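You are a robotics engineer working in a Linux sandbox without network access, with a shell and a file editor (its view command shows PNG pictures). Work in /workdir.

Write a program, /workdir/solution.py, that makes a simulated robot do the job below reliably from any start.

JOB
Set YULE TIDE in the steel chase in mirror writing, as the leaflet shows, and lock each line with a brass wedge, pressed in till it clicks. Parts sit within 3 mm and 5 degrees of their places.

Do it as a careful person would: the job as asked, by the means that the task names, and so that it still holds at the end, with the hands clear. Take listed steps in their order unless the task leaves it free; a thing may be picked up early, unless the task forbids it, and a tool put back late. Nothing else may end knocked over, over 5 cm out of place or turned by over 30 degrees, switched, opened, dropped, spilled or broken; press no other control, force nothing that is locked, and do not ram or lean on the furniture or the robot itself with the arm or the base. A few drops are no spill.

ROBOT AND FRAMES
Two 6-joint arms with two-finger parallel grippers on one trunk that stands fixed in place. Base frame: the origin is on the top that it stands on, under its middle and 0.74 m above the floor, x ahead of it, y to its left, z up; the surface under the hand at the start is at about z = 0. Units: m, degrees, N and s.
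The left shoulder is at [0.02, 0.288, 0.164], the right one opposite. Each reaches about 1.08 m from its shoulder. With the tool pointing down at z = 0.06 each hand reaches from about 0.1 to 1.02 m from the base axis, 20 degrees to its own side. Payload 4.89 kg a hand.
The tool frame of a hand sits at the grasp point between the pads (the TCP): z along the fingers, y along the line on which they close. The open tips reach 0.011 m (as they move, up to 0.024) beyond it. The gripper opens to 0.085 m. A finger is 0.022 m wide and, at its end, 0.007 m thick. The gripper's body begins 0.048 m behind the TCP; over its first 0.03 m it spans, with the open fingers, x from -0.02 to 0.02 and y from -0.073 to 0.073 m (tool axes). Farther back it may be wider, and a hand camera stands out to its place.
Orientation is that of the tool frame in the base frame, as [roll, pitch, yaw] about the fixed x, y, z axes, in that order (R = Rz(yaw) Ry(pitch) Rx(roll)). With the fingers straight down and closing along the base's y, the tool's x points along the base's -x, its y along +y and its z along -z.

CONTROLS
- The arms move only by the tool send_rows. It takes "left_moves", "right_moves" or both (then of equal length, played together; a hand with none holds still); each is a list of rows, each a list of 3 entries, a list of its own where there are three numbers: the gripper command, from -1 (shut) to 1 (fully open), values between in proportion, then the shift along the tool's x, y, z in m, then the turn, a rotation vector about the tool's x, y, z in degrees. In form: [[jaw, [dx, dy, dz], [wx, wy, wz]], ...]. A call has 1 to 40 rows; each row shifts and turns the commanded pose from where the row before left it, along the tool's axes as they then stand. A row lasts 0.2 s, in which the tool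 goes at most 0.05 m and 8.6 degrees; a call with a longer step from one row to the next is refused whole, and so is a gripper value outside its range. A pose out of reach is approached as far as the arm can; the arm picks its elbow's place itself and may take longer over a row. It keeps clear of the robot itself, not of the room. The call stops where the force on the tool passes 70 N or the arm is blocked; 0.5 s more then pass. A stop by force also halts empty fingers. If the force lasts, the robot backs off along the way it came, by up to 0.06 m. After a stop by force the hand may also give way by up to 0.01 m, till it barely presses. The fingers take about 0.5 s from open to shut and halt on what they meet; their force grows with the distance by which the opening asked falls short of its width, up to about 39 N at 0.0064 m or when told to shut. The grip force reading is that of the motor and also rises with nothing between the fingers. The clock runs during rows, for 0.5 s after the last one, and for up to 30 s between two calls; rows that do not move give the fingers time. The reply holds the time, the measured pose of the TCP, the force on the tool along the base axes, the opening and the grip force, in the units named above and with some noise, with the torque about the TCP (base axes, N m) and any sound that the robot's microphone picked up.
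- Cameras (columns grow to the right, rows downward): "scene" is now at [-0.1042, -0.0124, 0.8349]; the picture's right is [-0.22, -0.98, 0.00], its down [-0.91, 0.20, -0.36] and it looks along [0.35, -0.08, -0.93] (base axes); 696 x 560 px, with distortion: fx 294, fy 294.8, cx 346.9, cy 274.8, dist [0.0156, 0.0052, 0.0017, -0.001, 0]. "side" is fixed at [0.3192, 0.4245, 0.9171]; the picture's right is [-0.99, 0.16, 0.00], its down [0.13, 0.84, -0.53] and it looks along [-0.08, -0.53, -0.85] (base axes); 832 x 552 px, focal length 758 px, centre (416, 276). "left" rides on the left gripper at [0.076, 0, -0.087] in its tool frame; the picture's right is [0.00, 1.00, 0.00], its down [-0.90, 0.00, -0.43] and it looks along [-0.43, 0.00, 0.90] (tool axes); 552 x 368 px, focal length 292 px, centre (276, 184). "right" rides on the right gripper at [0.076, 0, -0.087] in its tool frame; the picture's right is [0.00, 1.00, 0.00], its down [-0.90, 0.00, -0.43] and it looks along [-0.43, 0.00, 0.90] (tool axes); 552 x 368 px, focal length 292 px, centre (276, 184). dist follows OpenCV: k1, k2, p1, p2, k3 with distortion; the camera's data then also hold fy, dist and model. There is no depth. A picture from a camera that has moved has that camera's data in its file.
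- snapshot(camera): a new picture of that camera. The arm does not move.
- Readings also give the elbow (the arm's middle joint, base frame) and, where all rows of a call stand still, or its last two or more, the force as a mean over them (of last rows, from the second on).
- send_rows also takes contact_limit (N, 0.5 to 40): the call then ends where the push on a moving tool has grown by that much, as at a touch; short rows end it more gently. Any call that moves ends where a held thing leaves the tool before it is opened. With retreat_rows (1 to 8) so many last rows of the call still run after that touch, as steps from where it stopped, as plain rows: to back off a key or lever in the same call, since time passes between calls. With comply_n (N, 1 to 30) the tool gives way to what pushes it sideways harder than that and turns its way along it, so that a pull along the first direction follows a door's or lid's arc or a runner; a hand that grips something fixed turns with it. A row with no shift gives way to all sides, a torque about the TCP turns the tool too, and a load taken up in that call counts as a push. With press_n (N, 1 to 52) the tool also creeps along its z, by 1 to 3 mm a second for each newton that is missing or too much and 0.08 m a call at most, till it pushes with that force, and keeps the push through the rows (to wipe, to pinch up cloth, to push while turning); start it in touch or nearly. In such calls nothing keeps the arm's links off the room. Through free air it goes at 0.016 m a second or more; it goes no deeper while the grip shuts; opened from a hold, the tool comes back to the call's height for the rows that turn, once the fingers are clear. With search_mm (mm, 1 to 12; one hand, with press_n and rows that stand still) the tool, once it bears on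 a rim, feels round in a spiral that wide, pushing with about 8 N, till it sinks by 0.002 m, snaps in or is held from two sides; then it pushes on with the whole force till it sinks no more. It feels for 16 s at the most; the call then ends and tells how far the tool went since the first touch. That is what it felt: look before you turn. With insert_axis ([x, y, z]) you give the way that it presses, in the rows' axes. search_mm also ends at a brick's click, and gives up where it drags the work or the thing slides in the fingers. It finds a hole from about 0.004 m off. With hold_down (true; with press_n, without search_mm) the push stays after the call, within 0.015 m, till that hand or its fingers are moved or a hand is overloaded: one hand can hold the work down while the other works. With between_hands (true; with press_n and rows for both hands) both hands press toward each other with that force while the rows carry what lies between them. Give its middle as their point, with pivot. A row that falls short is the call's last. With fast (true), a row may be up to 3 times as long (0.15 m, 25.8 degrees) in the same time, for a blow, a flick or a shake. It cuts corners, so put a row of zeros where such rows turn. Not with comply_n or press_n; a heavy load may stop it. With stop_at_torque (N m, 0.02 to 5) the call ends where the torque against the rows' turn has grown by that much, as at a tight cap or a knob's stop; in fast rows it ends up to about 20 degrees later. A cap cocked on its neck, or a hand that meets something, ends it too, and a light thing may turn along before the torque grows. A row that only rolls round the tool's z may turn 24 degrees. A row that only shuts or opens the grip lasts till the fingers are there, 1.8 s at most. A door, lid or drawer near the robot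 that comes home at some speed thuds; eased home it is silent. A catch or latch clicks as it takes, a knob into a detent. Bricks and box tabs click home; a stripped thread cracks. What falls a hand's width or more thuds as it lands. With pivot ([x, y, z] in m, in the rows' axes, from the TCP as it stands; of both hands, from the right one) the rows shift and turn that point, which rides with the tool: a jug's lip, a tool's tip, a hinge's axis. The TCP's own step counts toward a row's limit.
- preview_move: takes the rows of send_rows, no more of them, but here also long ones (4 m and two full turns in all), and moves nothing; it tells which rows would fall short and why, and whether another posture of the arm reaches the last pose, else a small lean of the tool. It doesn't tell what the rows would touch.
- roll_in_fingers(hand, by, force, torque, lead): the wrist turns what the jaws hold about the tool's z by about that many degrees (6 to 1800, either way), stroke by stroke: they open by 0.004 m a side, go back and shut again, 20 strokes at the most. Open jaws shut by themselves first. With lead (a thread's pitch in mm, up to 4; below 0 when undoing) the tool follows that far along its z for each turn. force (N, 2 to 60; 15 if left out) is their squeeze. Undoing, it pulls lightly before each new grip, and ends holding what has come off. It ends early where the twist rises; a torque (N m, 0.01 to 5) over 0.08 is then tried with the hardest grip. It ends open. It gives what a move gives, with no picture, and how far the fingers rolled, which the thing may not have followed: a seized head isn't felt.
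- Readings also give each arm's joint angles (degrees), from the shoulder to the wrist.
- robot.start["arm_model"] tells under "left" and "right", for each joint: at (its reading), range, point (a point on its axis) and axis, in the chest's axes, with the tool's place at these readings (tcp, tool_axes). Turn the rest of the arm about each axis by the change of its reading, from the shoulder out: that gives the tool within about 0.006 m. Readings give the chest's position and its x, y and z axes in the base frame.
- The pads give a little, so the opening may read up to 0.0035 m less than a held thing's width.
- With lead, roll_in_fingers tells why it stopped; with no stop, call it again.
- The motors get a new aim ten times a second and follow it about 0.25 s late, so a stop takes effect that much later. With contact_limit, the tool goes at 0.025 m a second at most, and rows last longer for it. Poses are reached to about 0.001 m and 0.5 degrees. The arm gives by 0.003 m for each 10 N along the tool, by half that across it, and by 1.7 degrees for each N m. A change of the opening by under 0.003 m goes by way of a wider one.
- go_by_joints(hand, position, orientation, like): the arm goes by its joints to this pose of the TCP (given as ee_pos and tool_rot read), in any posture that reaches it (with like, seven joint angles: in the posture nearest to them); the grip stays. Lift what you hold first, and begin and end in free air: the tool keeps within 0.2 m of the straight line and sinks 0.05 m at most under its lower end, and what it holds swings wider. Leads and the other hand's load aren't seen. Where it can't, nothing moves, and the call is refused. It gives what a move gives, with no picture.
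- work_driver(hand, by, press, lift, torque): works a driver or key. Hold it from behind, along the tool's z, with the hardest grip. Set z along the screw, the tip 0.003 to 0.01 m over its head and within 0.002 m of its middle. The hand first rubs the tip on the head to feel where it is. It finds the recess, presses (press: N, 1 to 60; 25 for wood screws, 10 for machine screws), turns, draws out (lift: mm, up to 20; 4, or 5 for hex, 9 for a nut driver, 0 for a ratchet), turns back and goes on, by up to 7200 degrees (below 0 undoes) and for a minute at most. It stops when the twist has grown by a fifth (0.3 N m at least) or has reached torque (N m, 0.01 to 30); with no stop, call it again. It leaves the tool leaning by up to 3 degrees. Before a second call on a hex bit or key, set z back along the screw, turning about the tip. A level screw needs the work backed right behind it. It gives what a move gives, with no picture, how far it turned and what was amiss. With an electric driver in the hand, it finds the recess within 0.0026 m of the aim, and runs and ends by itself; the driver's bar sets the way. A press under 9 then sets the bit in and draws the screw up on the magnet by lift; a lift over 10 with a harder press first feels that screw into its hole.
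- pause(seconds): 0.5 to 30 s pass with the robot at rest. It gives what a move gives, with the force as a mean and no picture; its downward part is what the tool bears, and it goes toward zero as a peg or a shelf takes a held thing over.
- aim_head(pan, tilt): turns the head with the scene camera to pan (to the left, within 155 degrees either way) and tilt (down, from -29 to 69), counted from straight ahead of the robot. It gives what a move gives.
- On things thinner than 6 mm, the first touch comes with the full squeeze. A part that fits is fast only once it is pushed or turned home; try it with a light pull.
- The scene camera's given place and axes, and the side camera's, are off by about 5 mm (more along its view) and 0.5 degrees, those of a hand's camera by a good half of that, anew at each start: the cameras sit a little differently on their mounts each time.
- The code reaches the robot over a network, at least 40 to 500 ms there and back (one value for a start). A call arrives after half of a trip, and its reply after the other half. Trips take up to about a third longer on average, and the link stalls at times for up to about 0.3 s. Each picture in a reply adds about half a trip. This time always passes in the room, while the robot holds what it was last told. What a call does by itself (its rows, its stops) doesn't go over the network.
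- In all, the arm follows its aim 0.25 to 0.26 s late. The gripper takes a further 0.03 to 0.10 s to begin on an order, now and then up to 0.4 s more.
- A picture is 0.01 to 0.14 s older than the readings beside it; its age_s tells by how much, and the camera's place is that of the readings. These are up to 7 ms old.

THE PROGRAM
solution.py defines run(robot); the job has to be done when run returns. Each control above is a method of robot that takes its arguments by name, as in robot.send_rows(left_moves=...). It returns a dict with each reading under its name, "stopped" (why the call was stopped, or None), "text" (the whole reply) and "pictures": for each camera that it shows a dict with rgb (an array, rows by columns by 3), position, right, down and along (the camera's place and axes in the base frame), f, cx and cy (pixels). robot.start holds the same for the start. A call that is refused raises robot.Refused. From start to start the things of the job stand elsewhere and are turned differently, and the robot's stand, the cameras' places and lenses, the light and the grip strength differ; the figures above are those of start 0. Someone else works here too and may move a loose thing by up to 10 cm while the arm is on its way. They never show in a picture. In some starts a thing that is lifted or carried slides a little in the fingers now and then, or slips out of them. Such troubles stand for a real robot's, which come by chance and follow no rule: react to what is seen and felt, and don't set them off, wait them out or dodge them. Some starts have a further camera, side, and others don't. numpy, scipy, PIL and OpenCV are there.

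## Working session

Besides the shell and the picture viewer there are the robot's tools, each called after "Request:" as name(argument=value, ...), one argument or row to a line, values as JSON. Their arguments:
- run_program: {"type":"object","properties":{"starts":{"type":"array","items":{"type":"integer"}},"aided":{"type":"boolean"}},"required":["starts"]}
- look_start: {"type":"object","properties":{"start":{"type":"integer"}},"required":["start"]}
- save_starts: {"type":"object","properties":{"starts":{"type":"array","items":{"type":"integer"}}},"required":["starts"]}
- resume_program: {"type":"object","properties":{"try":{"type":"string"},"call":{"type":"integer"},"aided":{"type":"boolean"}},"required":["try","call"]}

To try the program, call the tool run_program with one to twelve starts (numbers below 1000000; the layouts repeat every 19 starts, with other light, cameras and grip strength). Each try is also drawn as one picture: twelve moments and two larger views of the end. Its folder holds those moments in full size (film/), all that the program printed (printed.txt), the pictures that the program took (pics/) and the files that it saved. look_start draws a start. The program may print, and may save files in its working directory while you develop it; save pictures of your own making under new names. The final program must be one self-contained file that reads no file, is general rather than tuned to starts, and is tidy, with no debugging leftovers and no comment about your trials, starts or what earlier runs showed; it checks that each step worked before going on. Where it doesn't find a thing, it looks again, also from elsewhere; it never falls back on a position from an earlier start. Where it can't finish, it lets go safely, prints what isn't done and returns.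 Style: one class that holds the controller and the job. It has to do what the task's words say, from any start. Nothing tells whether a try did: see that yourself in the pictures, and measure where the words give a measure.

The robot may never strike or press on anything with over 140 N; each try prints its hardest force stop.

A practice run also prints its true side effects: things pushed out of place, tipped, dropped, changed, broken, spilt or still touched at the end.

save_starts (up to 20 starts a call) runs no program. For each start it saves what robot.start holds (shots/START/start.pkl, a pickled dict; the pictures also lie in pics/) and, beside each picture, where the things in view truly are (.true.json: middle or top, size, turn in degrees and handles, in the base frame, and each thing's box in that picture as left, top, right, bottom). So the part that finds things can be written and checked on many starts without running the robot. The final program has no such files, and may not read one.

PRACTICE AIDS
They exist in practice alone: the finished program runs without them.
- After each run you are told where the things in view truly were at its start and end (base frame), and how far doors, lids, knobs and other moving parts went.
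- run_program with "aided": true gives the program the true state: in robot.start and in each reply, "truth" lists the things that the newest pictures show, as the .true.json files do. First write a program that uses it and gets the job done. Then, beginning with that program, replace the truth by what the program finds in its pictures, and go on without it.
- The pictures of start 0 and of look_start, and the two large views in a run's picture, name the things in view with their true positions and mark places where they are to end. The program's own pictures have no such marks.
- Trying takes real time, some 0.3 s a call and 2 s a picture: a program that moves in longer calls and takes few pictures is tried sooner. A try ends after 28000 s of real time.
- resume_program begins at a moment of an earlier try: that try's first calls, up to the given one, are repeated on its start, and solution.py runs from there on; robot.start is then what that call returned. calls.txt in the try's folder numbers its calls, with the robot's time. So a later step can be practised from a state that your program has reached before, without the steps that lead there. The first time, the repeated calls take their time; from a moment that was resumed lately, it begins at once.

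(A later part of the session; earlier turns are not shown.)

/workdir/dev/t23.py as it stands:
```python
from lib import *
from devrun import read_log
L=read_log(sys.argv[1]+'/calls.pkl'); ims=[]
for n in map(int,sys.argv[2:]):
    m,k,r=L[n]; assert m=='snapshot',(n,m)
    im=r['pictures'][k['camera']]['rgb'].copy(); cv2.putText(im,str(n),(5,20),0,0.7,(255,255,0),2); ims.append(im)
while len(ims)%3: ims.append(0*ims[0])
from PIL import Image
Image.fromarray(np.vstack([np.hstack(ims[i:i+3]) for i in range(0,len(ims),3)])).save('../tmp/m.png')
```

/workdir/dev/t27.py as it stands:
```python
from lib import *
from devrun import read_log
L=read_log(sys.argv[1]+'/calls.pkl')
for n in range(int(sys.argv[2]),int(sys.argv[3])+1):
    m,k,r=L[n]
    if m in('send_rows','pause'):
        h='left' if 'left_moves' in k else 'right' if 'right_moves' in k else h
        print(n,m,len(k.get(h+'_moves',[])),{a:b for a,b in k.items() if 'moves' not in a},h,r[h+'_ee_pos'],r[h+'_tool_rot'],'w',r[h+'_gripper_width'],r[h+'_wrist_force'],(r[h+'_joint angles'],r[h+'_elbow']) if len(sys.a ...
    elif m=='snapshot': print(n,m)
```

View /workdir/runs/014_start3/film.png

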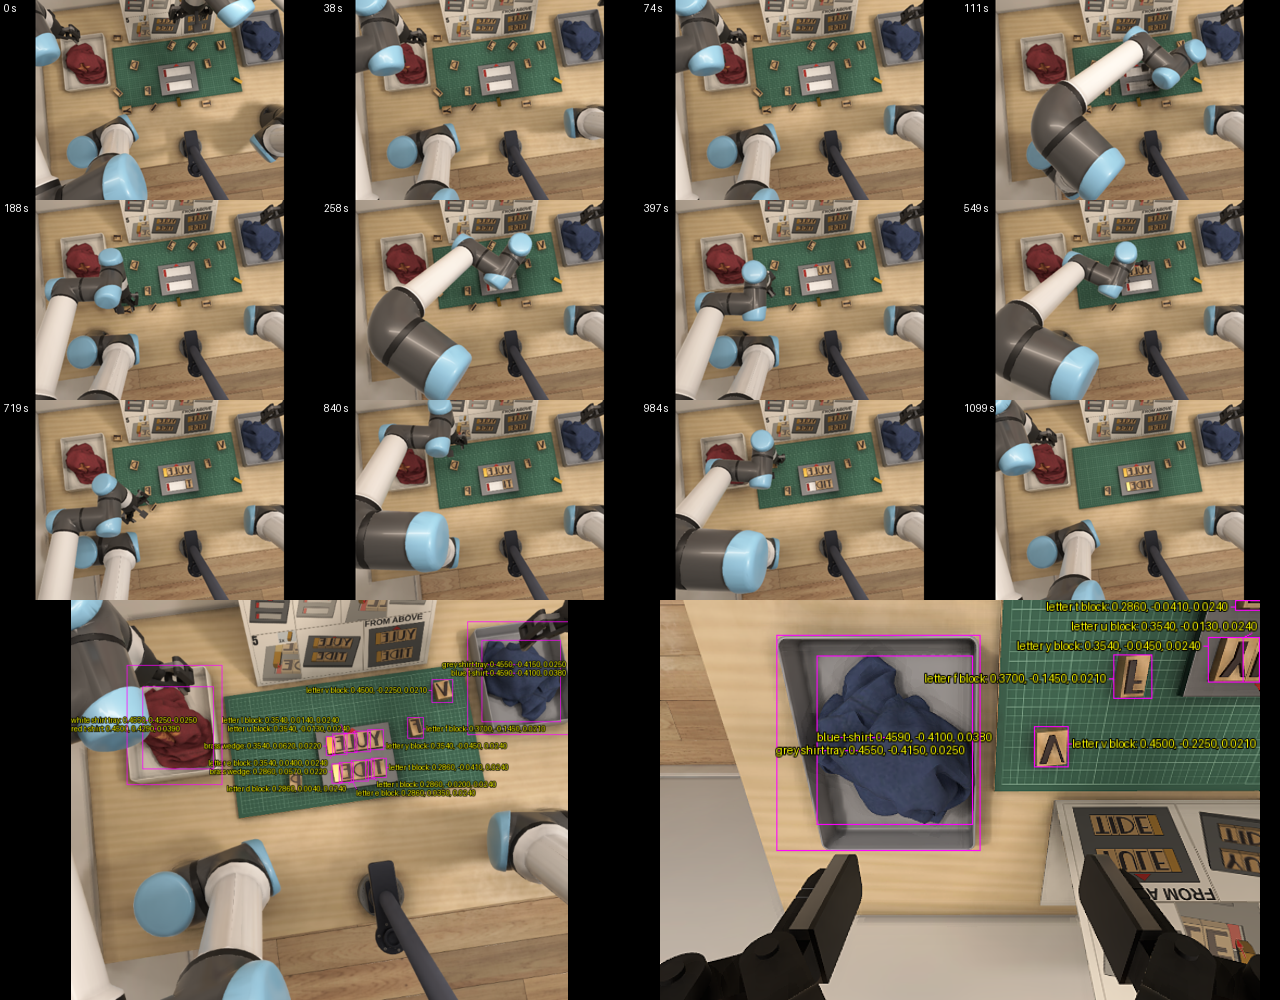

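```bash
cd /workdir/runs; f(){ awk -v a=$2 -v b=$3 '{n=substr($1,2)+0} n>=a&&n<=b' 014_start$1/trace.txt | cut -c1-${4:-190}; echo; }; f 16 400 660; f 7 125 160; f 5 520 545
```

```text
[406]   identify 2 T t0 q0.77 sure [0.087 0.017 0.012] {} | true T t0 err [-1.1  0.5 -0.5] dyaw -0.2
[406]   way T right c12.1 shift lean10 ax1 sp14
[411]     pick_up T q0.48 d [-0.4 -0.4  0. ] [ 0.   0.  -1.7] 
[417] SETBACK the fingers missed the T
[428]   identify 2 I t90 q0.18 unsure [0.071 0.017 0.007] {} | true T t0 err [ 14.7 -81.6  -5. ] dyaw 36.3
[523] SURVEY 2 cpu 26 chase [0.2692 0.0052] -90.15 P(229,155 t0 q0.85) V(399,-225 t0 q0.80) D(232,317 t14 q0.78) T(55,99 t0 q0.75) E(135,117 t0 q0.69) F(319,-145 t0 q0.72) I(414,57 t0 q0.73)
[531]   identify 2 T t0 q0.88 sure [0.055 0.1   0.012] {} | true T t0 err [-1.1  0.6 -0.5] dyaw -0.7
[531]   way T left c10.3 shift lean10 ax0 sp14
[538]     pick_up T q0.89 d [0.3 0.7 0. ] [0.  0.  0.1] 
[555] LAID T [0.252 0.228 0.02 ] t0 lean10
[564]   identify 2 T t0 q0.87 sure [0.252 0.228 0.02 ] {} | true T t0 err [-0.1  0.4 -0.5] dyaw 0.4
[564]   way T left c0.5 SET lean0 ax1 sp14
[569]     pick_up T q1.00 d [-0.2 -0.3  0. ] [ 0.   0.  -0.5] 
[576] INSERT T left clock 876
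[580]     follow_chase chase q0.96 d [0.7 0.6 0. ] [0.  0.  0.3] 
[589]      feel False [-5.6 -0.8 10.8] [-0.   0.1  0.3] [0.0, 0.2, 1.2] 
[590] stopped: stopped in row 3 (left hand): it sank and bears again, or is held from two sides; the commanded pose is now th
[590]      search False [-6.2  0.5  0.8] [0.2 0.  0.1] [0.4, -0.2, 0.4] stopped in row 3 (left hand): it sank and bears again, or is held from two sides; the comm
[592]      feel False [0.6 0.8 1.6] [0.3 0.  0.1] [1.4, 1.3, -0.5] 
[599]     follow_chase chase q1.08 d [-0.2  0.6  0. ] [ 0.  0. -0.] 
[599]     is_seated E q0.82 d [-1.1  0.7  0. ] [ 0.   0.  -0.1] 
[608]   identify 2 I t0 q0.83 sure [0.414 0.058 0.02 ] {} | true I t0 err [-0.   0.7 -0.5] dyaw 0.1
[608]   way I left c0.3 SET lean0 ax1 sp14
[613]     pick_up I q0.83 d [0.4 0.1 0. ] [ 0.   0.  -0.3] 
[620] INSERT I left clock 937
[624]     follow_chase chase q1.17 d [0.2 0.7 0. ] [0. 0. 0.] 
[631]      feel False [-4.3  0.1  8.9] [-0.   0.1  0.3] [-0.2, 0.4, -0.2] 
[632] stopped: stopped in row 3 (left hand): it sank and bears again, or is held from two sides; the commanded pose is now th
[632]      search False [-6.1  1.  -0. ] [-0.6 -0.5  0.7] [-0.7, 0.2, 0.4] stopped in row 3 (left hand): it sank and bears again, or is held from two sides; the comm
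[634]      feel False [-3.2  1.2 -0.3] [-0.6 -0.6  0.7] [-0.2, 0.1, 0.5] 
[643]     follow_chase chase q1.07 d [ 0.1 -0.2  0. ] [0.  0.  0.2] 
[643]     is_seated L q0.62 d [-0.6 -0.   0. ] [0.  0.  0.1] 
[643]     is_seated I q0.45 d [-0.2  0.4  0. ] [0.  0.  1.4] 
[647]     follow_chase chase q1.05 d [ 0.  -0.1  0. ] [0.  0.  0.1] 
[647]     is_seated I q0.30 d [-1.8  0.3  0. ] [0.  0.  6.3] 
[651]     follow_chase chase q1.07 d [ 0.  -0.2  0. ] [0.  0.  0.1] 
[651]     is_seated I q0.69 d [-3.8  0.   0. ] [0.  0.  0.6] 
[660]   identify 2 T t7 q0.85 sure [ 0.233 -0.04   0.025] {} | true T t0 err [-2.5  0.9  1.1] dyaw -1.4

[129]   identify 2 Y t0 q0.93 sure [0.268 0.208 0.02 ] {} | true Y t0 err [ 0.5  0.5 -0.5] dyaw -0.2
[129]   way Y left c0.4 SET lean0 ax1 sp14
[134]     pick_up Y q1.01 d [ 0.2 -0.5  0. ] [0. 0. 0.] 
[140] SETBACK the fingers missed the Y
[151]   identify 2 Y t90 q0.22 unsure [0.26  0.195 0.025] {} | true P t0 err [-20.1  39.6   4. ] dyaw -86.0

[523]   identify 2 D t0 q0.93 sure [0.436 0.145 0.02 ] {} | true D t0 err [ 0.7 -0.6 -0.5] dyaw 0.2
[523]   way D left c0.2 SET lean0 ax1 sp14
[528]     pick_up D q0.93 d [-0.1 -0.7  0. ] [ 0.   0.  -0.2] 
[534] SETBACK the fingers missed the D
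[545]   identify 2 D t90 q0.12 unsure [0.419 0.127 0.026] {} | true wedge t0 err [65.  15.5  4. ] dyaw 0.4
```

```bash
cd /workdir/runs; f(){ awk -v a=$2 -v b=$3 '{n=substr($1,2)+0} n>=a&&n<=b' 014_start$1/trace.txt | cut -c1-${4:-190}; echo; }; f 4 750 1010;  f 0 690 740
```

```text
[762]   identify 2 wedge t96 q0.84 sure [ 0.324 -0.305  0.008] {} | true wedge t90 err [-1.3 -1.2  0.2] dyaw 15.8
[768]   identify 3 wedge t96 q0.84 sure [ 0.324 -0.305  0.007] {} | true wedge t90 err [-0.7 -1.4 -1. ] dyaw -2.0
[774]   identify 4 wedge t99 q0.70 unsure [ 0.324 -0.305  0.007] {} | true wedge t90 err [-0.6 -1.4 -1. ] dyaw -5.9
[774]   way wedge right c23.3 shift lean31 ax1 sp14
[779]     pick_up wedge q0.59 d [ 0.2  0.6 -1.4] [-1.2  0.  -0.2] 
[780] SETBACK the fingers met something at the wedge
[792]   identify 2 wedge t98 q0.77 sure [ 0.325 -0.306  0.006] {} | true wedge t90 err [-0.1 -1.6 -1.5] dyaw 1.6
[798]   identify 3 wedge t97 q0.78 sure [ 0.325 -0.306  0.007] {} | true wedge t90 err [-0.3 -1.7 -1. ] dyaw 0.9
[805]   identify 4 wedge t96 q0.77 sure [ 0.325 -0.306  0.007] {} | true wedge t90 err [-0.2 -1.6 -1.3] dyaw 3.5
[805]   way wedge right c24.6 shift lean24 ax1 sp14
[812]     pick_up wedge q0.68 d [ 0.3 -0.4 -2.7] [-1.4 -0.  -0.2] 
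[813] SETBACK the fingers met something at the wedge
[823]   identify 2 wedge t98 q0.78 sure [ 0.324 -0.306  0.009] {} | true wedge t90 err [-1.3 -1.5  0.6] dyaw 13.9
[828]   identify 3 wedge t98 q0.79 sure [ 0.324 -0.306  0.007] {} | true wedge t90 err [-0.6 -1.6 -0.9] dyaw -1.1
[835]   identify 4 wedge t97 q0.76 sure [ 0.325 -0.306  0.007] {} | true wedge t90 err [-0.3 -1.5 -1.2] dyaw 0.4
[835]   way wedge right c38.4 shift lean33 ax1 sp14
[840]     pick_up wedge q0.61 d [-0.2 -0.3 -1.8] [-0. -0.  0.] 
[852]     SLID wedge [ 0.4 -0.2 -1.5] tilt 83 vs 90 yaw -27.0
[856] LAID wedge [ 0.18  -0.204  0.017] t90 lean40
[865]   identify 2 wedge t90 q0.74 sure [ 0.179 -0.205  0.017] {} | true wedge t90 err [ 0.  -0.6  0. ] dyaw -0.9
[869]   identify 3 wedge t90 q0.73 sure [ 0.179 -0.205  0.017] {} | true wedge t90 err [ 0.2 -0.6  0. ] dyaw -1.1
[873]   identify 4 wedge t90 q0.65 sure [ 0.179 -0.205  0.017] {} | true wedge t90 err [ 0.1 -0.9  0. ] dyaw -1.2
[877]   identify 5 wedge t90 q0.68 sure [ 0.179 -0.205  0.017] {} | true wedge t90 err [-0.1 -0.9  0. ] dyaw -1.1
[877]   way wedge right c14.6 shift lean40 ax1 sp14
[882]     pick_up wedge q0.47 d [ 0.  -0.6  2. ] [-0.1  0.   0. ] 
[889] SETBACK the wedge slipped out of the fingers
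[986] SURVEY 3 cpu 17 chase [0.2194 0.0046] -90.07 V(349,-226 t0 q0.84) P(179,155 t0 q0.84) F(269,-145 t0 q0.79) wedge(175,-211 t0 q0.53)
[996]   identify 2 wedge t0 q0.81 sure [ 0.176 -0.211  0.018] {} | true wedge t0 err [-0.4 -0.2 -0.5] dyaw -0.1
[996]   way wedge right c10.1 shift lean10 ax0 sp14
[1001]     pick_up wedge q0.59 d [0.7 1.3 0. ] [ 0.   0.  -0.5] 

[692]   identify 2 D t0 q0.83 sure [0.398 0.089 0.02 ] {} | true D t0 err [-0.3  1.3 -0.5] dyaw 0.3
[692]   way D left c0.5 SET lean0 ax1 sp14
[697]     pick_up D q0.91 d [ 0.  -0.6  0. ] [ 0.   0.  -0.1] 
[701] INSERT D left clock 1190
[705]     follow_chase chase q1.03 d [0.8 0.7 0. ] [0. 0. 0.] 
[712]      feel False [-4.   0.5  9. ] [-0.  -0.3 -0.1] [-0.7, -0.1, -1.1] 
[713] stopped: stopped in row 3 (left hand): it sank and bears again, or is held from two sides; the commanded pose is now th
[713]      search False [-4.1 -0.3  0.2] [0.6 0.3 0.4] [-0.3, 0.0, 0.7] stopped in row 3 (left hand): it sank and bears again, or is held from two sides; the comm
[715]      feel True [ 3.5 -0.2  0.8] [0.7 0.4 0.3] [1.2, 2.2, 0.6] 
[722]     follow_chase chase q1.00 d [0.5 0.8 0. ] [0.  0.  0.1] 
[722]     is_seated I q0.78 d [1.2 0.8 0. ] [0.  0.  0.7] 
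[731]   identify 2 E t0 q0.78 sure [0.079 0.112 0.012] {} | true E t0 err [ 0.6  1.5 -0.5] dyaw -0.2
[731]   way E right c1.7 SET lean0 ax1 sp14
[738]     pick_up E q0.82 d [0.7 0.7 0. ] [ 0.   0.  -0.1] 
```

```bash
cd /workdir/dev; cat t22.py; grep -E "follow_chase|feel True|press" ../runs/014_start8/trace.txt | cut -c1-120 | head -50
```

```text
from lib import *
ims=[]
for s in map(int,sys.argv[1:]):
    R,parts=pickle.load(open(f'../tmp/room{s}.pkl','rb'))
    H=((R.spans==0)*LEVELS).max(-1)
    im=cv2.applyColorMap(np.uint8(H/0.27*255),cv2.COLORMAP_TURBO)[...,::-1].copy(); im[H==0]=255
    im=cv2.resize(im,None,fx=2,fy=2,interpolation=0)
    px=lambda p:np.int32(np.round((p[:,1::-1]-[MAP_Y[0],MAP_X[0]])/CELL*2+0.5))
    for p in parts:
        c=place(p.pose,grid([-1,1],[-1,1],[-1,1])*SHAPES[p.name].half); cv2.polylines(im,[cv2.convexHull(px(c))],True,(0,0,0))
    cv2.polylines(im,[cv2.convexHull(px(place(R.mat.pose,grid([-1,1],[-1,1],[0])*R.mat.half)))],True,(0,150,0))
    im=im[::-1,::-1][40:,60:-60].copy(); cv2.putText(im,str(s),(10,30),0,1,(0,0,0),2); ims.append(im)
save('../tmp/a.png',ims,2)
[160]     follow_chase chase q0.91 d [-0.7 -0.5  0. ] [0.  0.  0.1] 
[178]     follow_chase chase q1.07 d [ 0.7 -2.2  0. ] [ 0.   0.  -0.6] 
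[182]     follow_chase chase q1.07 d [ 0.7 -2.3  0. ] [ 0.   0.  -0.6] 
[186]     follow_chase chase q1.04 d [ 0.6 -2.3  0. ] [ 0.   0.  -0.6] 
[209]     follow_chase chase q1.04 d [-0.1 -2.2  0. ] [ 0.   0.  -0.7] 
[228]     follow_chase chase q1.10 d [ 0.5 -2.9  0. ] [ 0.   0.  -0.8] 
[284]     follow_chase chase q0.96 d [-0.3  1.   0. ] [0.  0.  0.1] 
[301]     follow_chase chase q1.04 d [-1.3  0.7  0. ] [0.  0.  0.1] 
[328]     follow_chase chase q1.08 d [0.8 0.2 0. ] [0.  0.  0.1] 
[347]     follow_chase chase q1.05 d [ 0.  -0.1  0. ] [0.  0.  0.2] 
[375]     follow_chase chase q0.92 d [-1.1  0.8  0. ] [0.  0.  0.1] 
[391]     follow_chase chase q1.02 d [-1.6  1.1  0. ] [0.  0.  0.1] 
[397]     follow_chase chase q0.95 d [-0.8  0.8  0. ] [0.  0.  0.1] 
[520]     follow_chase chase q0.74 d [1.1 0.6 0. ] [0.  0.  0.1] 
[536]      press True [-5.7 -0.7 33.4]  [-4.0, -1.8, 16.6] 
[542]     follow_chase chase q1.07 d [0.5 0.1 0. ] [0.  0.  0.2] 
[574]     follow_chase chase q0.88 d [-0.6  0.1  0. ] [0.  0.  0.4] 
[593]     follow_chase chase q1.12 d [0.3 0.1 0. ] [0.  0.  0.2] 
[621]     follow_chase chase q1.12 d [-0.4  1.3  0. ] [0.  0.  0.3] 
[642]     follow_chase chase q1.09 d [0.2 0.3 0. ] [0.  0.  0.4] 
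[674]     follow_chase chase q1.15 d [ 0.2 -0.1  0. ] [0.  0.  0.2] 
[693]     follow_chase chase q1.11 d [ 0.3 -0.2  0. ] [0.  0.  0.2] 
[718]     follow_chase chase q1.07 d [ 0.7 -0.1  0. ] [0.  0.  0.3] 
[735]     follow_chase chase q0.00 d [-0.  0.  0.] [0. 0. 0.] 
[760]     follow_chase chase q0.00 d [-0.  0.  0.] [0. 0. 0.] 
[779]      press True [-6.8  0.9 33.3]  [-0.7, -1.5, 13.2] 
[785]     follow_chase chase q0.00 d [-0.  0.  0.] [0. 0. 0.] 
```

```bash
cd /workdir/dev; f(){ awk -v a=$2 -v b=$3 '{n=substr($1,2)+0} n>=a&&n<=b' ../runs/014_start$1/trace.txt | cut -c1-${4:-190}; echo; }; f 8 155 230 150; f 8 712 790 150; python t27.py ../runs/014_start8 161 172 | cut -c1-200
sed -i "s#R,parts=pickle.load(open(f'../tmp/room{s}.pkl','rb'))#R,parts,_,_=pickle.load(open(sorted(glob.glob(f'../runs/*_start{s}/room1.pkl'))[-1],'rb'))#" t22.py; python t22.py 0 4 7 8 16 18
```

```text
[156] INSERT Y right clock 246
[160]     follow_chase chase q0.91 d [-0.7 -0.5  0. ] [0.  0.  0.1] 
[168]      feel False [-5.2  1.   8.6] [ 0.1 -0.  -0.2] [0.2, 1.2, 0.5] 
[169]      search True [-1.6 -0.9 -0.2] [-0.2  0.1 -0.1] [-4.3, -1.4, 7.5] 
[171]      feel False [-2.  -0.9 -0.1] [-0.3  0.1  0. ] [-2.9, -0.6, 4.2] 
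[178]     follow_chase chase q1.07 d [ 0.7 -2.2  0. ] [ 0.   0.  -0.6] 
[178]     is_seated Y q0.90 d [-2.2 -2.8  0. ] [0.  0.  0.3] 
[182]     follow_chase chase q1.07 d [ 0.7 -2.3  0. ] [ 0.   0.  -0.6] 
[182]     is_seated Y q0.95 d [-2.2 -2.9  0. ] [0.  0.  0.3] 
[186]     follow_chase chase q1.04 d [ 0.6 -2.3  0. ] [ 0.   0.  -0.6] 
[186]     is_seated Y q0.93 d [-2.3 -3.   0. ] [0.  0.  0.3] 
[195]   identify 2 Y t0 q0.87 sure [ 0.35  -0.142  0.024] {} | true Y t0 err [-1.8 -0.2 -0.5] dyaw 0.1
[195]   way Y right c1.8 SET lean0 ax1 sp14
[200]     pick_up Y q0.82 d [-0.2  0.4  0. ] [ 0.   0.  -0.2] 
[205] INSERT Y right clock 323
[209]     follow_chase chase q1.04 d [-0.1 -2.2  0. ] [ 0.   0.  -0.7] 
[218]      feel False [-4.7  0.5  9.6] [ 0.1 -0.2 -0.3] [-0.6, 0.0, 0.8] 
[219] stopped: stopped in row 3 (right hand): it sank and bears again, or is held from two sides; the commanded pose is now t
[219]      search False [-4.1 -1.7 -0.2] [-0.3 -0.2  0.3] [-0.2, -0.4, 0.2] stopped in row 3 (right hand): it sank and bears again, or is held from tw
[221]      feel False [ 0.4 -1.7  0.6] [-0.1  0.1  0.2] [0.0, 0.5, 0.1] 
[228]     follow_chase chase q1.10 d [ 0.5 -2.9  0. ] [ 0.   0.  -0.8] 

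[714] INSERT E right clock 1112
[718]     follow_chase chase q1.07 d [ 0.7 -0.1  0. ] [0.  0.  0.3] 
[725]      feel False [-5.1 -0.3 10. ] [-0.2  0.2 -0. ] [-0.6, -0.4, 0.5] 
[726] stopped: stopped in row 3 (right hand): it sank and bears again, or is held from two sides; the commanded pose is now t
[726]      search False [-4.5  1.3 -0.4] [-0.2 -0.   0.5] [0.1, 0.0, 1.7] stopped in row 3 (right hand): it sank and bears again, or is held from two 
[728]      feel False [1.8 1.3 0.6] [-0.2  0.1  0.5] [0.3, 1.6, 0.1] 
[735]     follow_chase chase q0.00 d [-0.  0.  0.] [0. 0. 0.] 
[735]     is_seated L q0.58 d [-0.3 -0.3  0. ] [ 0.  0. -1.] 
[735]     is_seated I q0.52 d [ 0.3 -0.   0. ] [0.  0.  0.5] 
[744]   identify 2 wedge t0 q0.71 sure [ 0.443 -0.13   0.018] {} | true wedge t0 err [-1.4 -0.5 -0.5] dyaw -0.3
[744]   way wedge right c0.2 SET lean0 ax1 sp14
[749]     pick_up wedge q0.41 d [-0.7 -0.3  0. ] [0.  0.  1.1] 
[756] INSERT wedge right clock 1180
[760]     follow_chase chase q0.00 d [-0.  0.  0.] [0. 0. 0.] 
[769]      feel False [-0.   0.7  3.5] [-0.   0.   0.3] [1.7, 0.4, -1.8] 
[770] stopped: stopped in row 3 (right hand): it sank and bears again, or is held from two sides; the commanded pose is now t
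[770] text: heard: snap
[770]      search False [-1.   1.1  0.1] [-0.   0.   0.4] [0.3, 0.0, 0.2] stopped in row 3 (right hand): it sank and bears again, or is held from two 
[779]      press True [-6.8  0.9 33.3]  [-0.7, -1.5, 13.2] 
[785]     follow_chase chase q0.00 d [-0.  0.  0.] [0. 0. 0.] 
[785]     is_seated L q0.57 d [-0.3 -0.6  0. ] [ 0.   0.  -0.3] 
[785]     is_seated I q0.58 d [ 1.1 -0.3  0. ] [ 0.   0.  -0.1] 
[785]     is_seated D q0.71 d [ 1.3 -0.   0. ] [0.  0.  0.4] 
[785]     is_seated E q0.68 d [ 1.3 -0.5  0. ] [0. 0. 1.] 

161 send_rows 8 {'contact_limit': 4} right [0.352, -0.1387, 0.079] [-179.9, -0.2, -90.3] w 0.0418 [-0.3, 1.0, -0.2]  
162 send_rows 3 {'contact_limit': 4} right [0.3525, -0.1395, 0.077] [-179.9, -0.2, -90.3] w 0.0418 [0.0, 0.0, 0.0]  
163 send_rows 3 {'contact_limit': 4} right [0.353, -0.1405, 0.0779] [-179.9, -0.2, -90.3] w 0.0418 [-0.7, -0.4, -0.6]  
164 send_rows 3 {'contact_limit': 4} right [0.353, -0.1402, 0.0767] [-179.9, -0.2, -90.3] w 0.0418 [0.2, 0.3, -0.7]  
165 send_rows 4 {'contact_limit': 4} right [0.3522, -0.141, 0.0617] [-179.9, -0.2, -89.8] w 0.0418 [-0.3, 0.0, 0.1]  
166 send_rows 3 {'contact_limit': 4} right [0.3529, -0.1391, 0.0615] [-179.9, -0.2, -89.8] w 0.0418 [-0.1, 0.6, -0.2]  
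167 send_rows 3 {'contact_limit': 4} right [0.3526, -0.1403, 0.0613] [-179.9, -0.2, -90.3] w 0.0418 [-1.4, 0.1, -0.7]  
168 send_rows 9 {'contact_limit': 4} right [0.3537, -0.14, 0.056] [-179.9, -0.2, -90.3] w 0.0418 [0.2, 1.2, 0.5]  stopped in row 5 (right hand): the force on the tool changed
169 send_rows 3 {'press_n': 8, 'search_mm': 3} right [0.3519, -0.1436, 0.0472] [179.8, -0.1, -90.2] w 0.0418 [-4.3, -1.4, 7.5]  
170 send_rows 1 {} right [0.3519, -0.1432, 0.0473] [179.8, -0.2, -90.2] w 0.0418 [-4.1, -1.8, 7.4]  
171 send_rows 6 {'contact_limit': 4} right [0.352, -0.1432, 0.0473] [179.7, -0.1, -90.1] w 0.0418 [-2.9, -0.6, 4.2]  stopped in row 3 (right hand): the force on the tool changed
172 send_rows 1 {} right [0.3518, -0.1433, 0.0473] [179.8, 0.0, -90.0] w 0.0525 [-0.2, -0.1, -0.2]  
```

View /workdir/tmp/a.png

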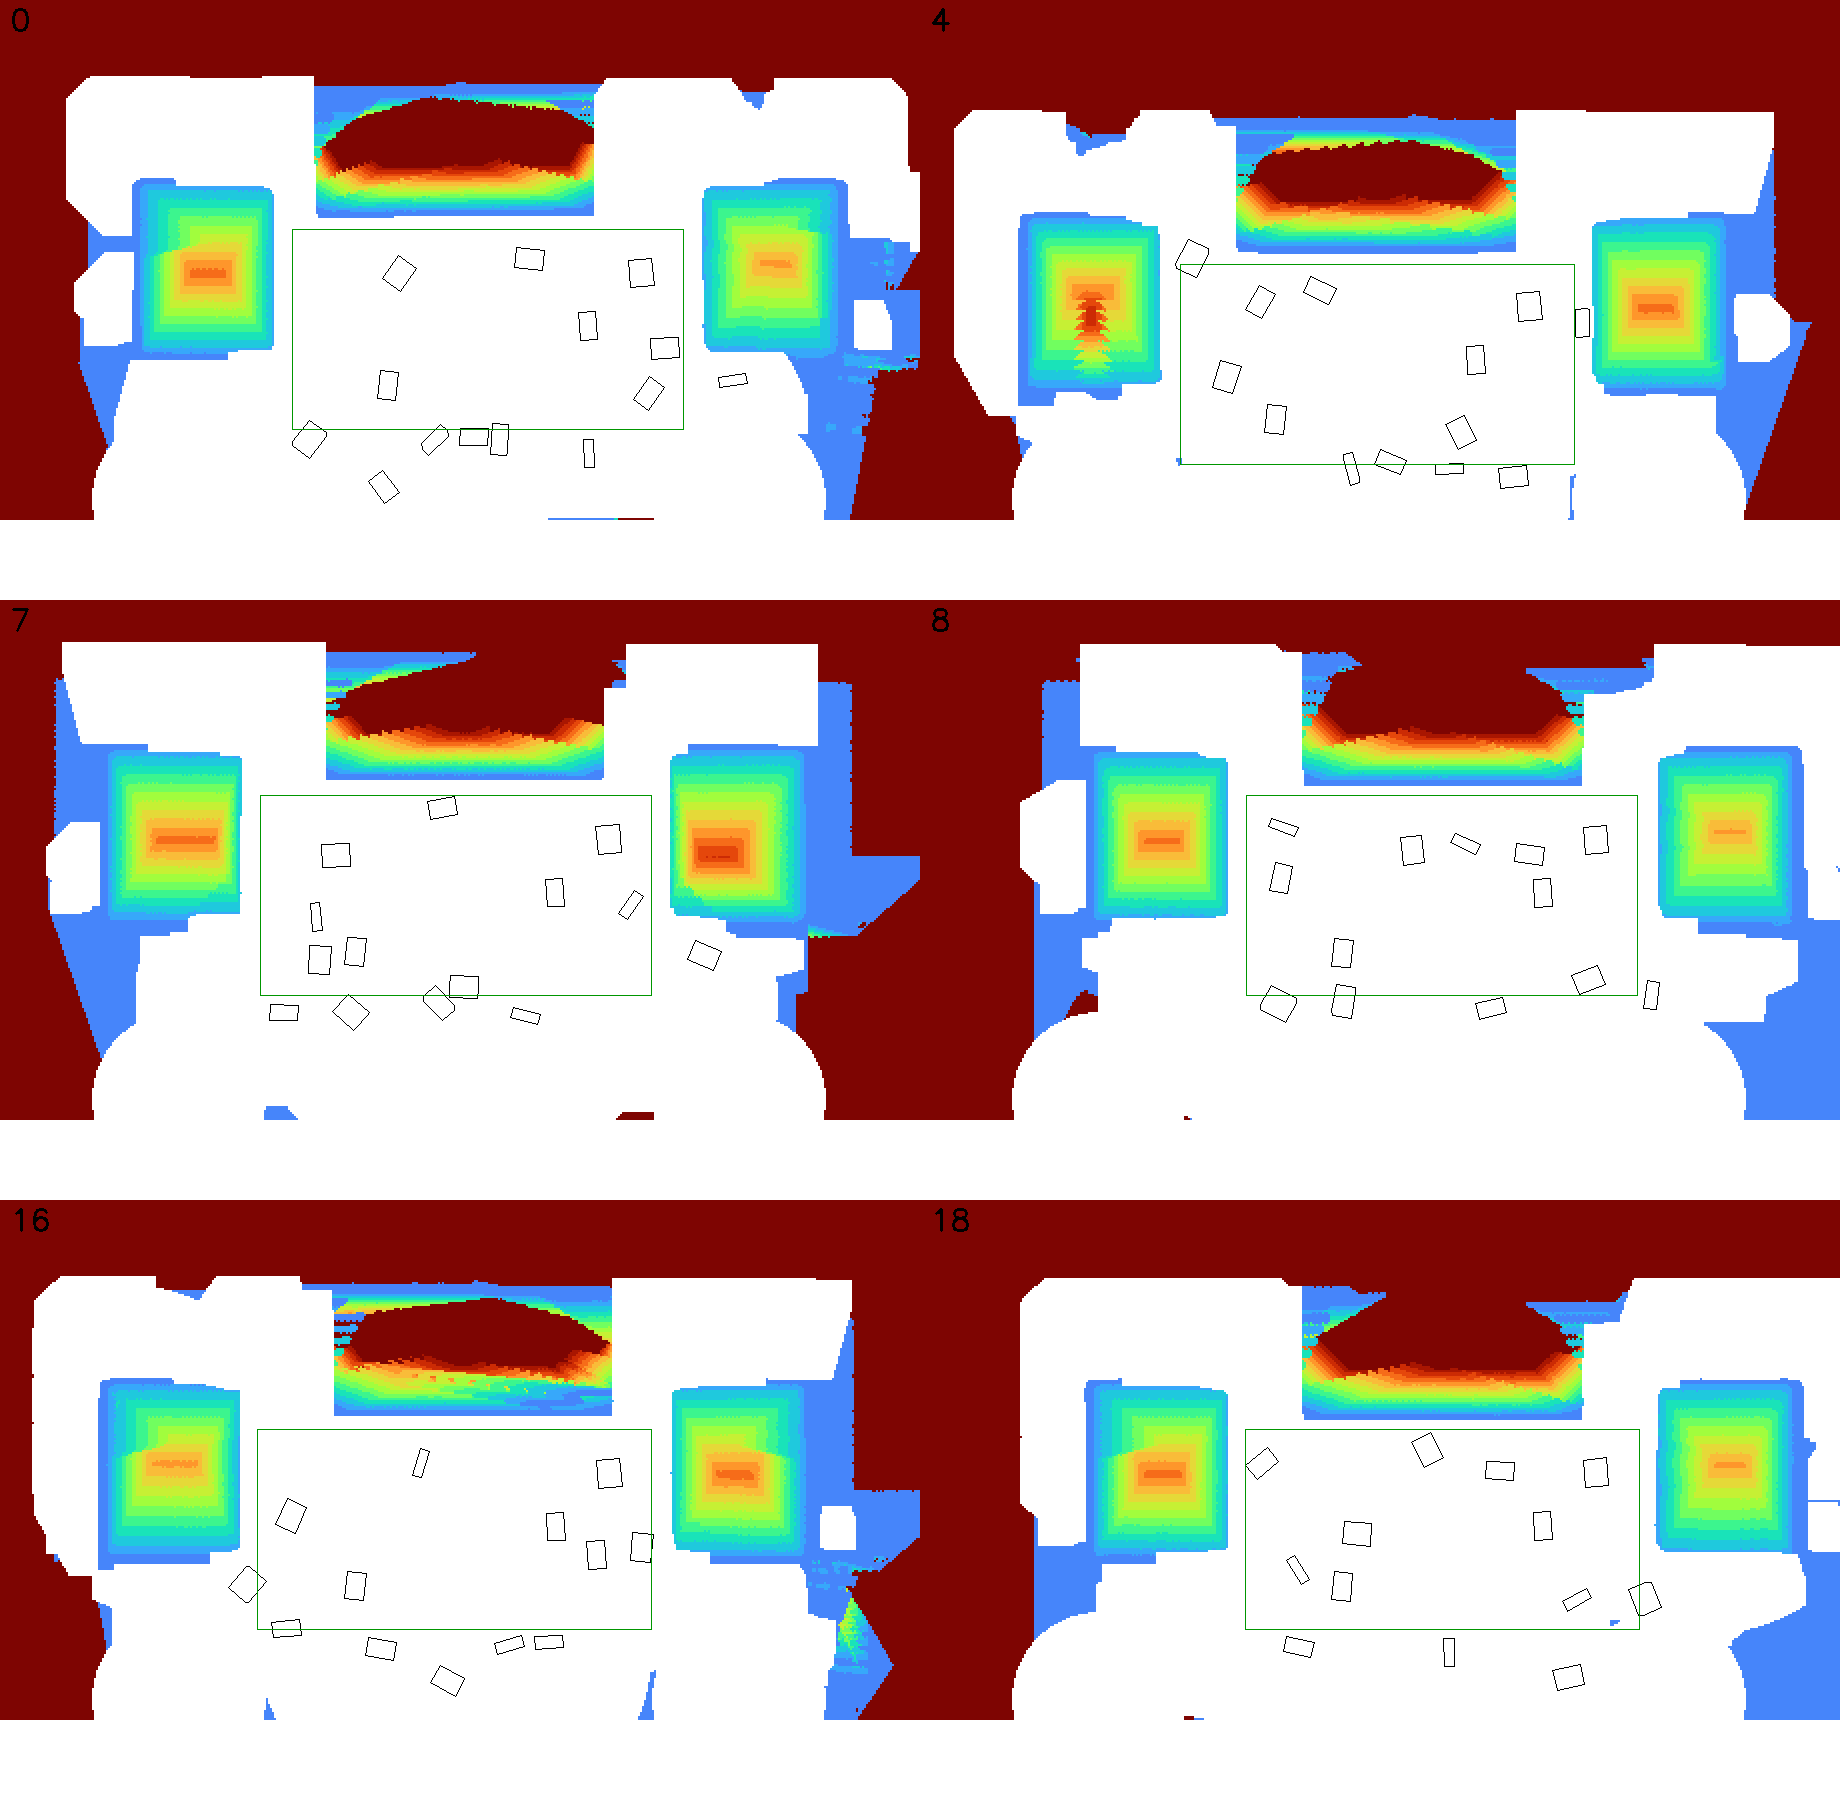

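```bash
cd /workdir/dev; python t27.py ../runs/014_start4 776 782 | cut -c1-190; python t27.py ../runs/014_start4 810 814 | cut -c1-190;  python t27.py ../runs/014_start4 883 890 | cut -c1-190; python t23.py ../runs/014_start4 762 779 812 840 852 882
```

```text
777 send_rows 2 {} right [0.323, -0.2968, 0.0981] [178.8, 31.1, 88.9] w 0.0559 [-0.6, 0.4, 1.1]  
778 pause 0 {'seconds': 0.5} right [0.323, -0.2968, 0.098] [178.9, 31.0, 89.0] w 0.0559 [0.6, -1.0, -0.3]  
779 snapshot
780 send_rows 9 {'contact_limit': 4} right [0.3219, -0.2961, 0.0607] [178.9, 31.0, 88.9] w 0.0559 [-0.1, 0.7, 0.6]  stopped in row 9 (right hand): the force on the tool changed
781 send_rows 2 {} right [0.322, -0.2962, 0.1107] [178.8, 30.9, 89.0] w 0.0559 [0.8, -0.5, -0.1]  
782 send_rows 1 {} right [0.3222, -0.2961, 0.1104] [179.0, 31.5, 89.0] w 0.0852 [0.7, 0.2, -0.2]  
810 send_rows 2 {} right [0.325, -0.2981, 0.1026] [179.3, -23.6, -90.4] w 0.0563 [-0.4, -0.2, -0.6]  
811 pause 0 {'seconds': 0.5} right [0.325, -0.2983, 0.1022] [179.4, -23.5, -90.4] w 0.0563 [1.0, -0.2, -0.3]  
812 snapshot
813 send_rows 9 {'contact_limit': 4} right [0.3256, -0.3005, 0.065] [179.5, -23.6, -90.5] w 0.0566 [-0.2, 0.7, 1.6]  stopped in row 9 (right hand): the force on the tool changed
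814 send_rows 2 {} right [0.3252, -0.2992, 0.1101] [179.5, -23.4, -90.4] w 0.0563 [0.6, -0.1, 0.7]  
883 send_rows 9 {'contact_limit': 4} right [0.192, -0.2135, 0.0649] [-180.0, 40.0, -30.0] w 0.0559 [-0.2, 0.3, -0.3]  
884 send_rows 3 {'contact_limit': 4} right [0.1928, -0.2129, 0.0641] [180.0, 39.9, -30.1] w 0.0559 [-1.0, 0.0, -0.1]  
885 send_rows 3 {'contact_limit': 4} right [0.1928, -0.2129, 0.0641] [180.0, 39.9, -30.1] w 0.0559 [-0.2, -0.2, -0.9]  
886 send_rows 3 {'contact_limit': 4} right [0.1939, -0.213, 0.0652] [180.0, 39.9, -30.0] w 0.0559 [-0.5, 0.5, -0.1]  
887 send_rows 15 {'contact_limit': 4} right [0.1932, -0.2134, 0.0377] [180.0, 39.9, -30.0] w 0.0559 [1.2, 0.5, 0.6]  
888 send_rows 1 {} right [0.1933, -0.2134, 0.0377] [179.7, 40.3, -30.2] w 0.0415 [1.0, -1.2, 3.7]  
889 send_rows 3 {} right [0.1909, -0.2132, 0.105] [179.8, 40.3, -30.2] w 0.0001 [0.4, 0.4, 0.5]  
890 send_rows 1 {} right [0.1909, -0.2132, 0.1051] [179.8, 40.2, -30.2] w 0.0107 [-0.2, 0.2, -0.4]  
```

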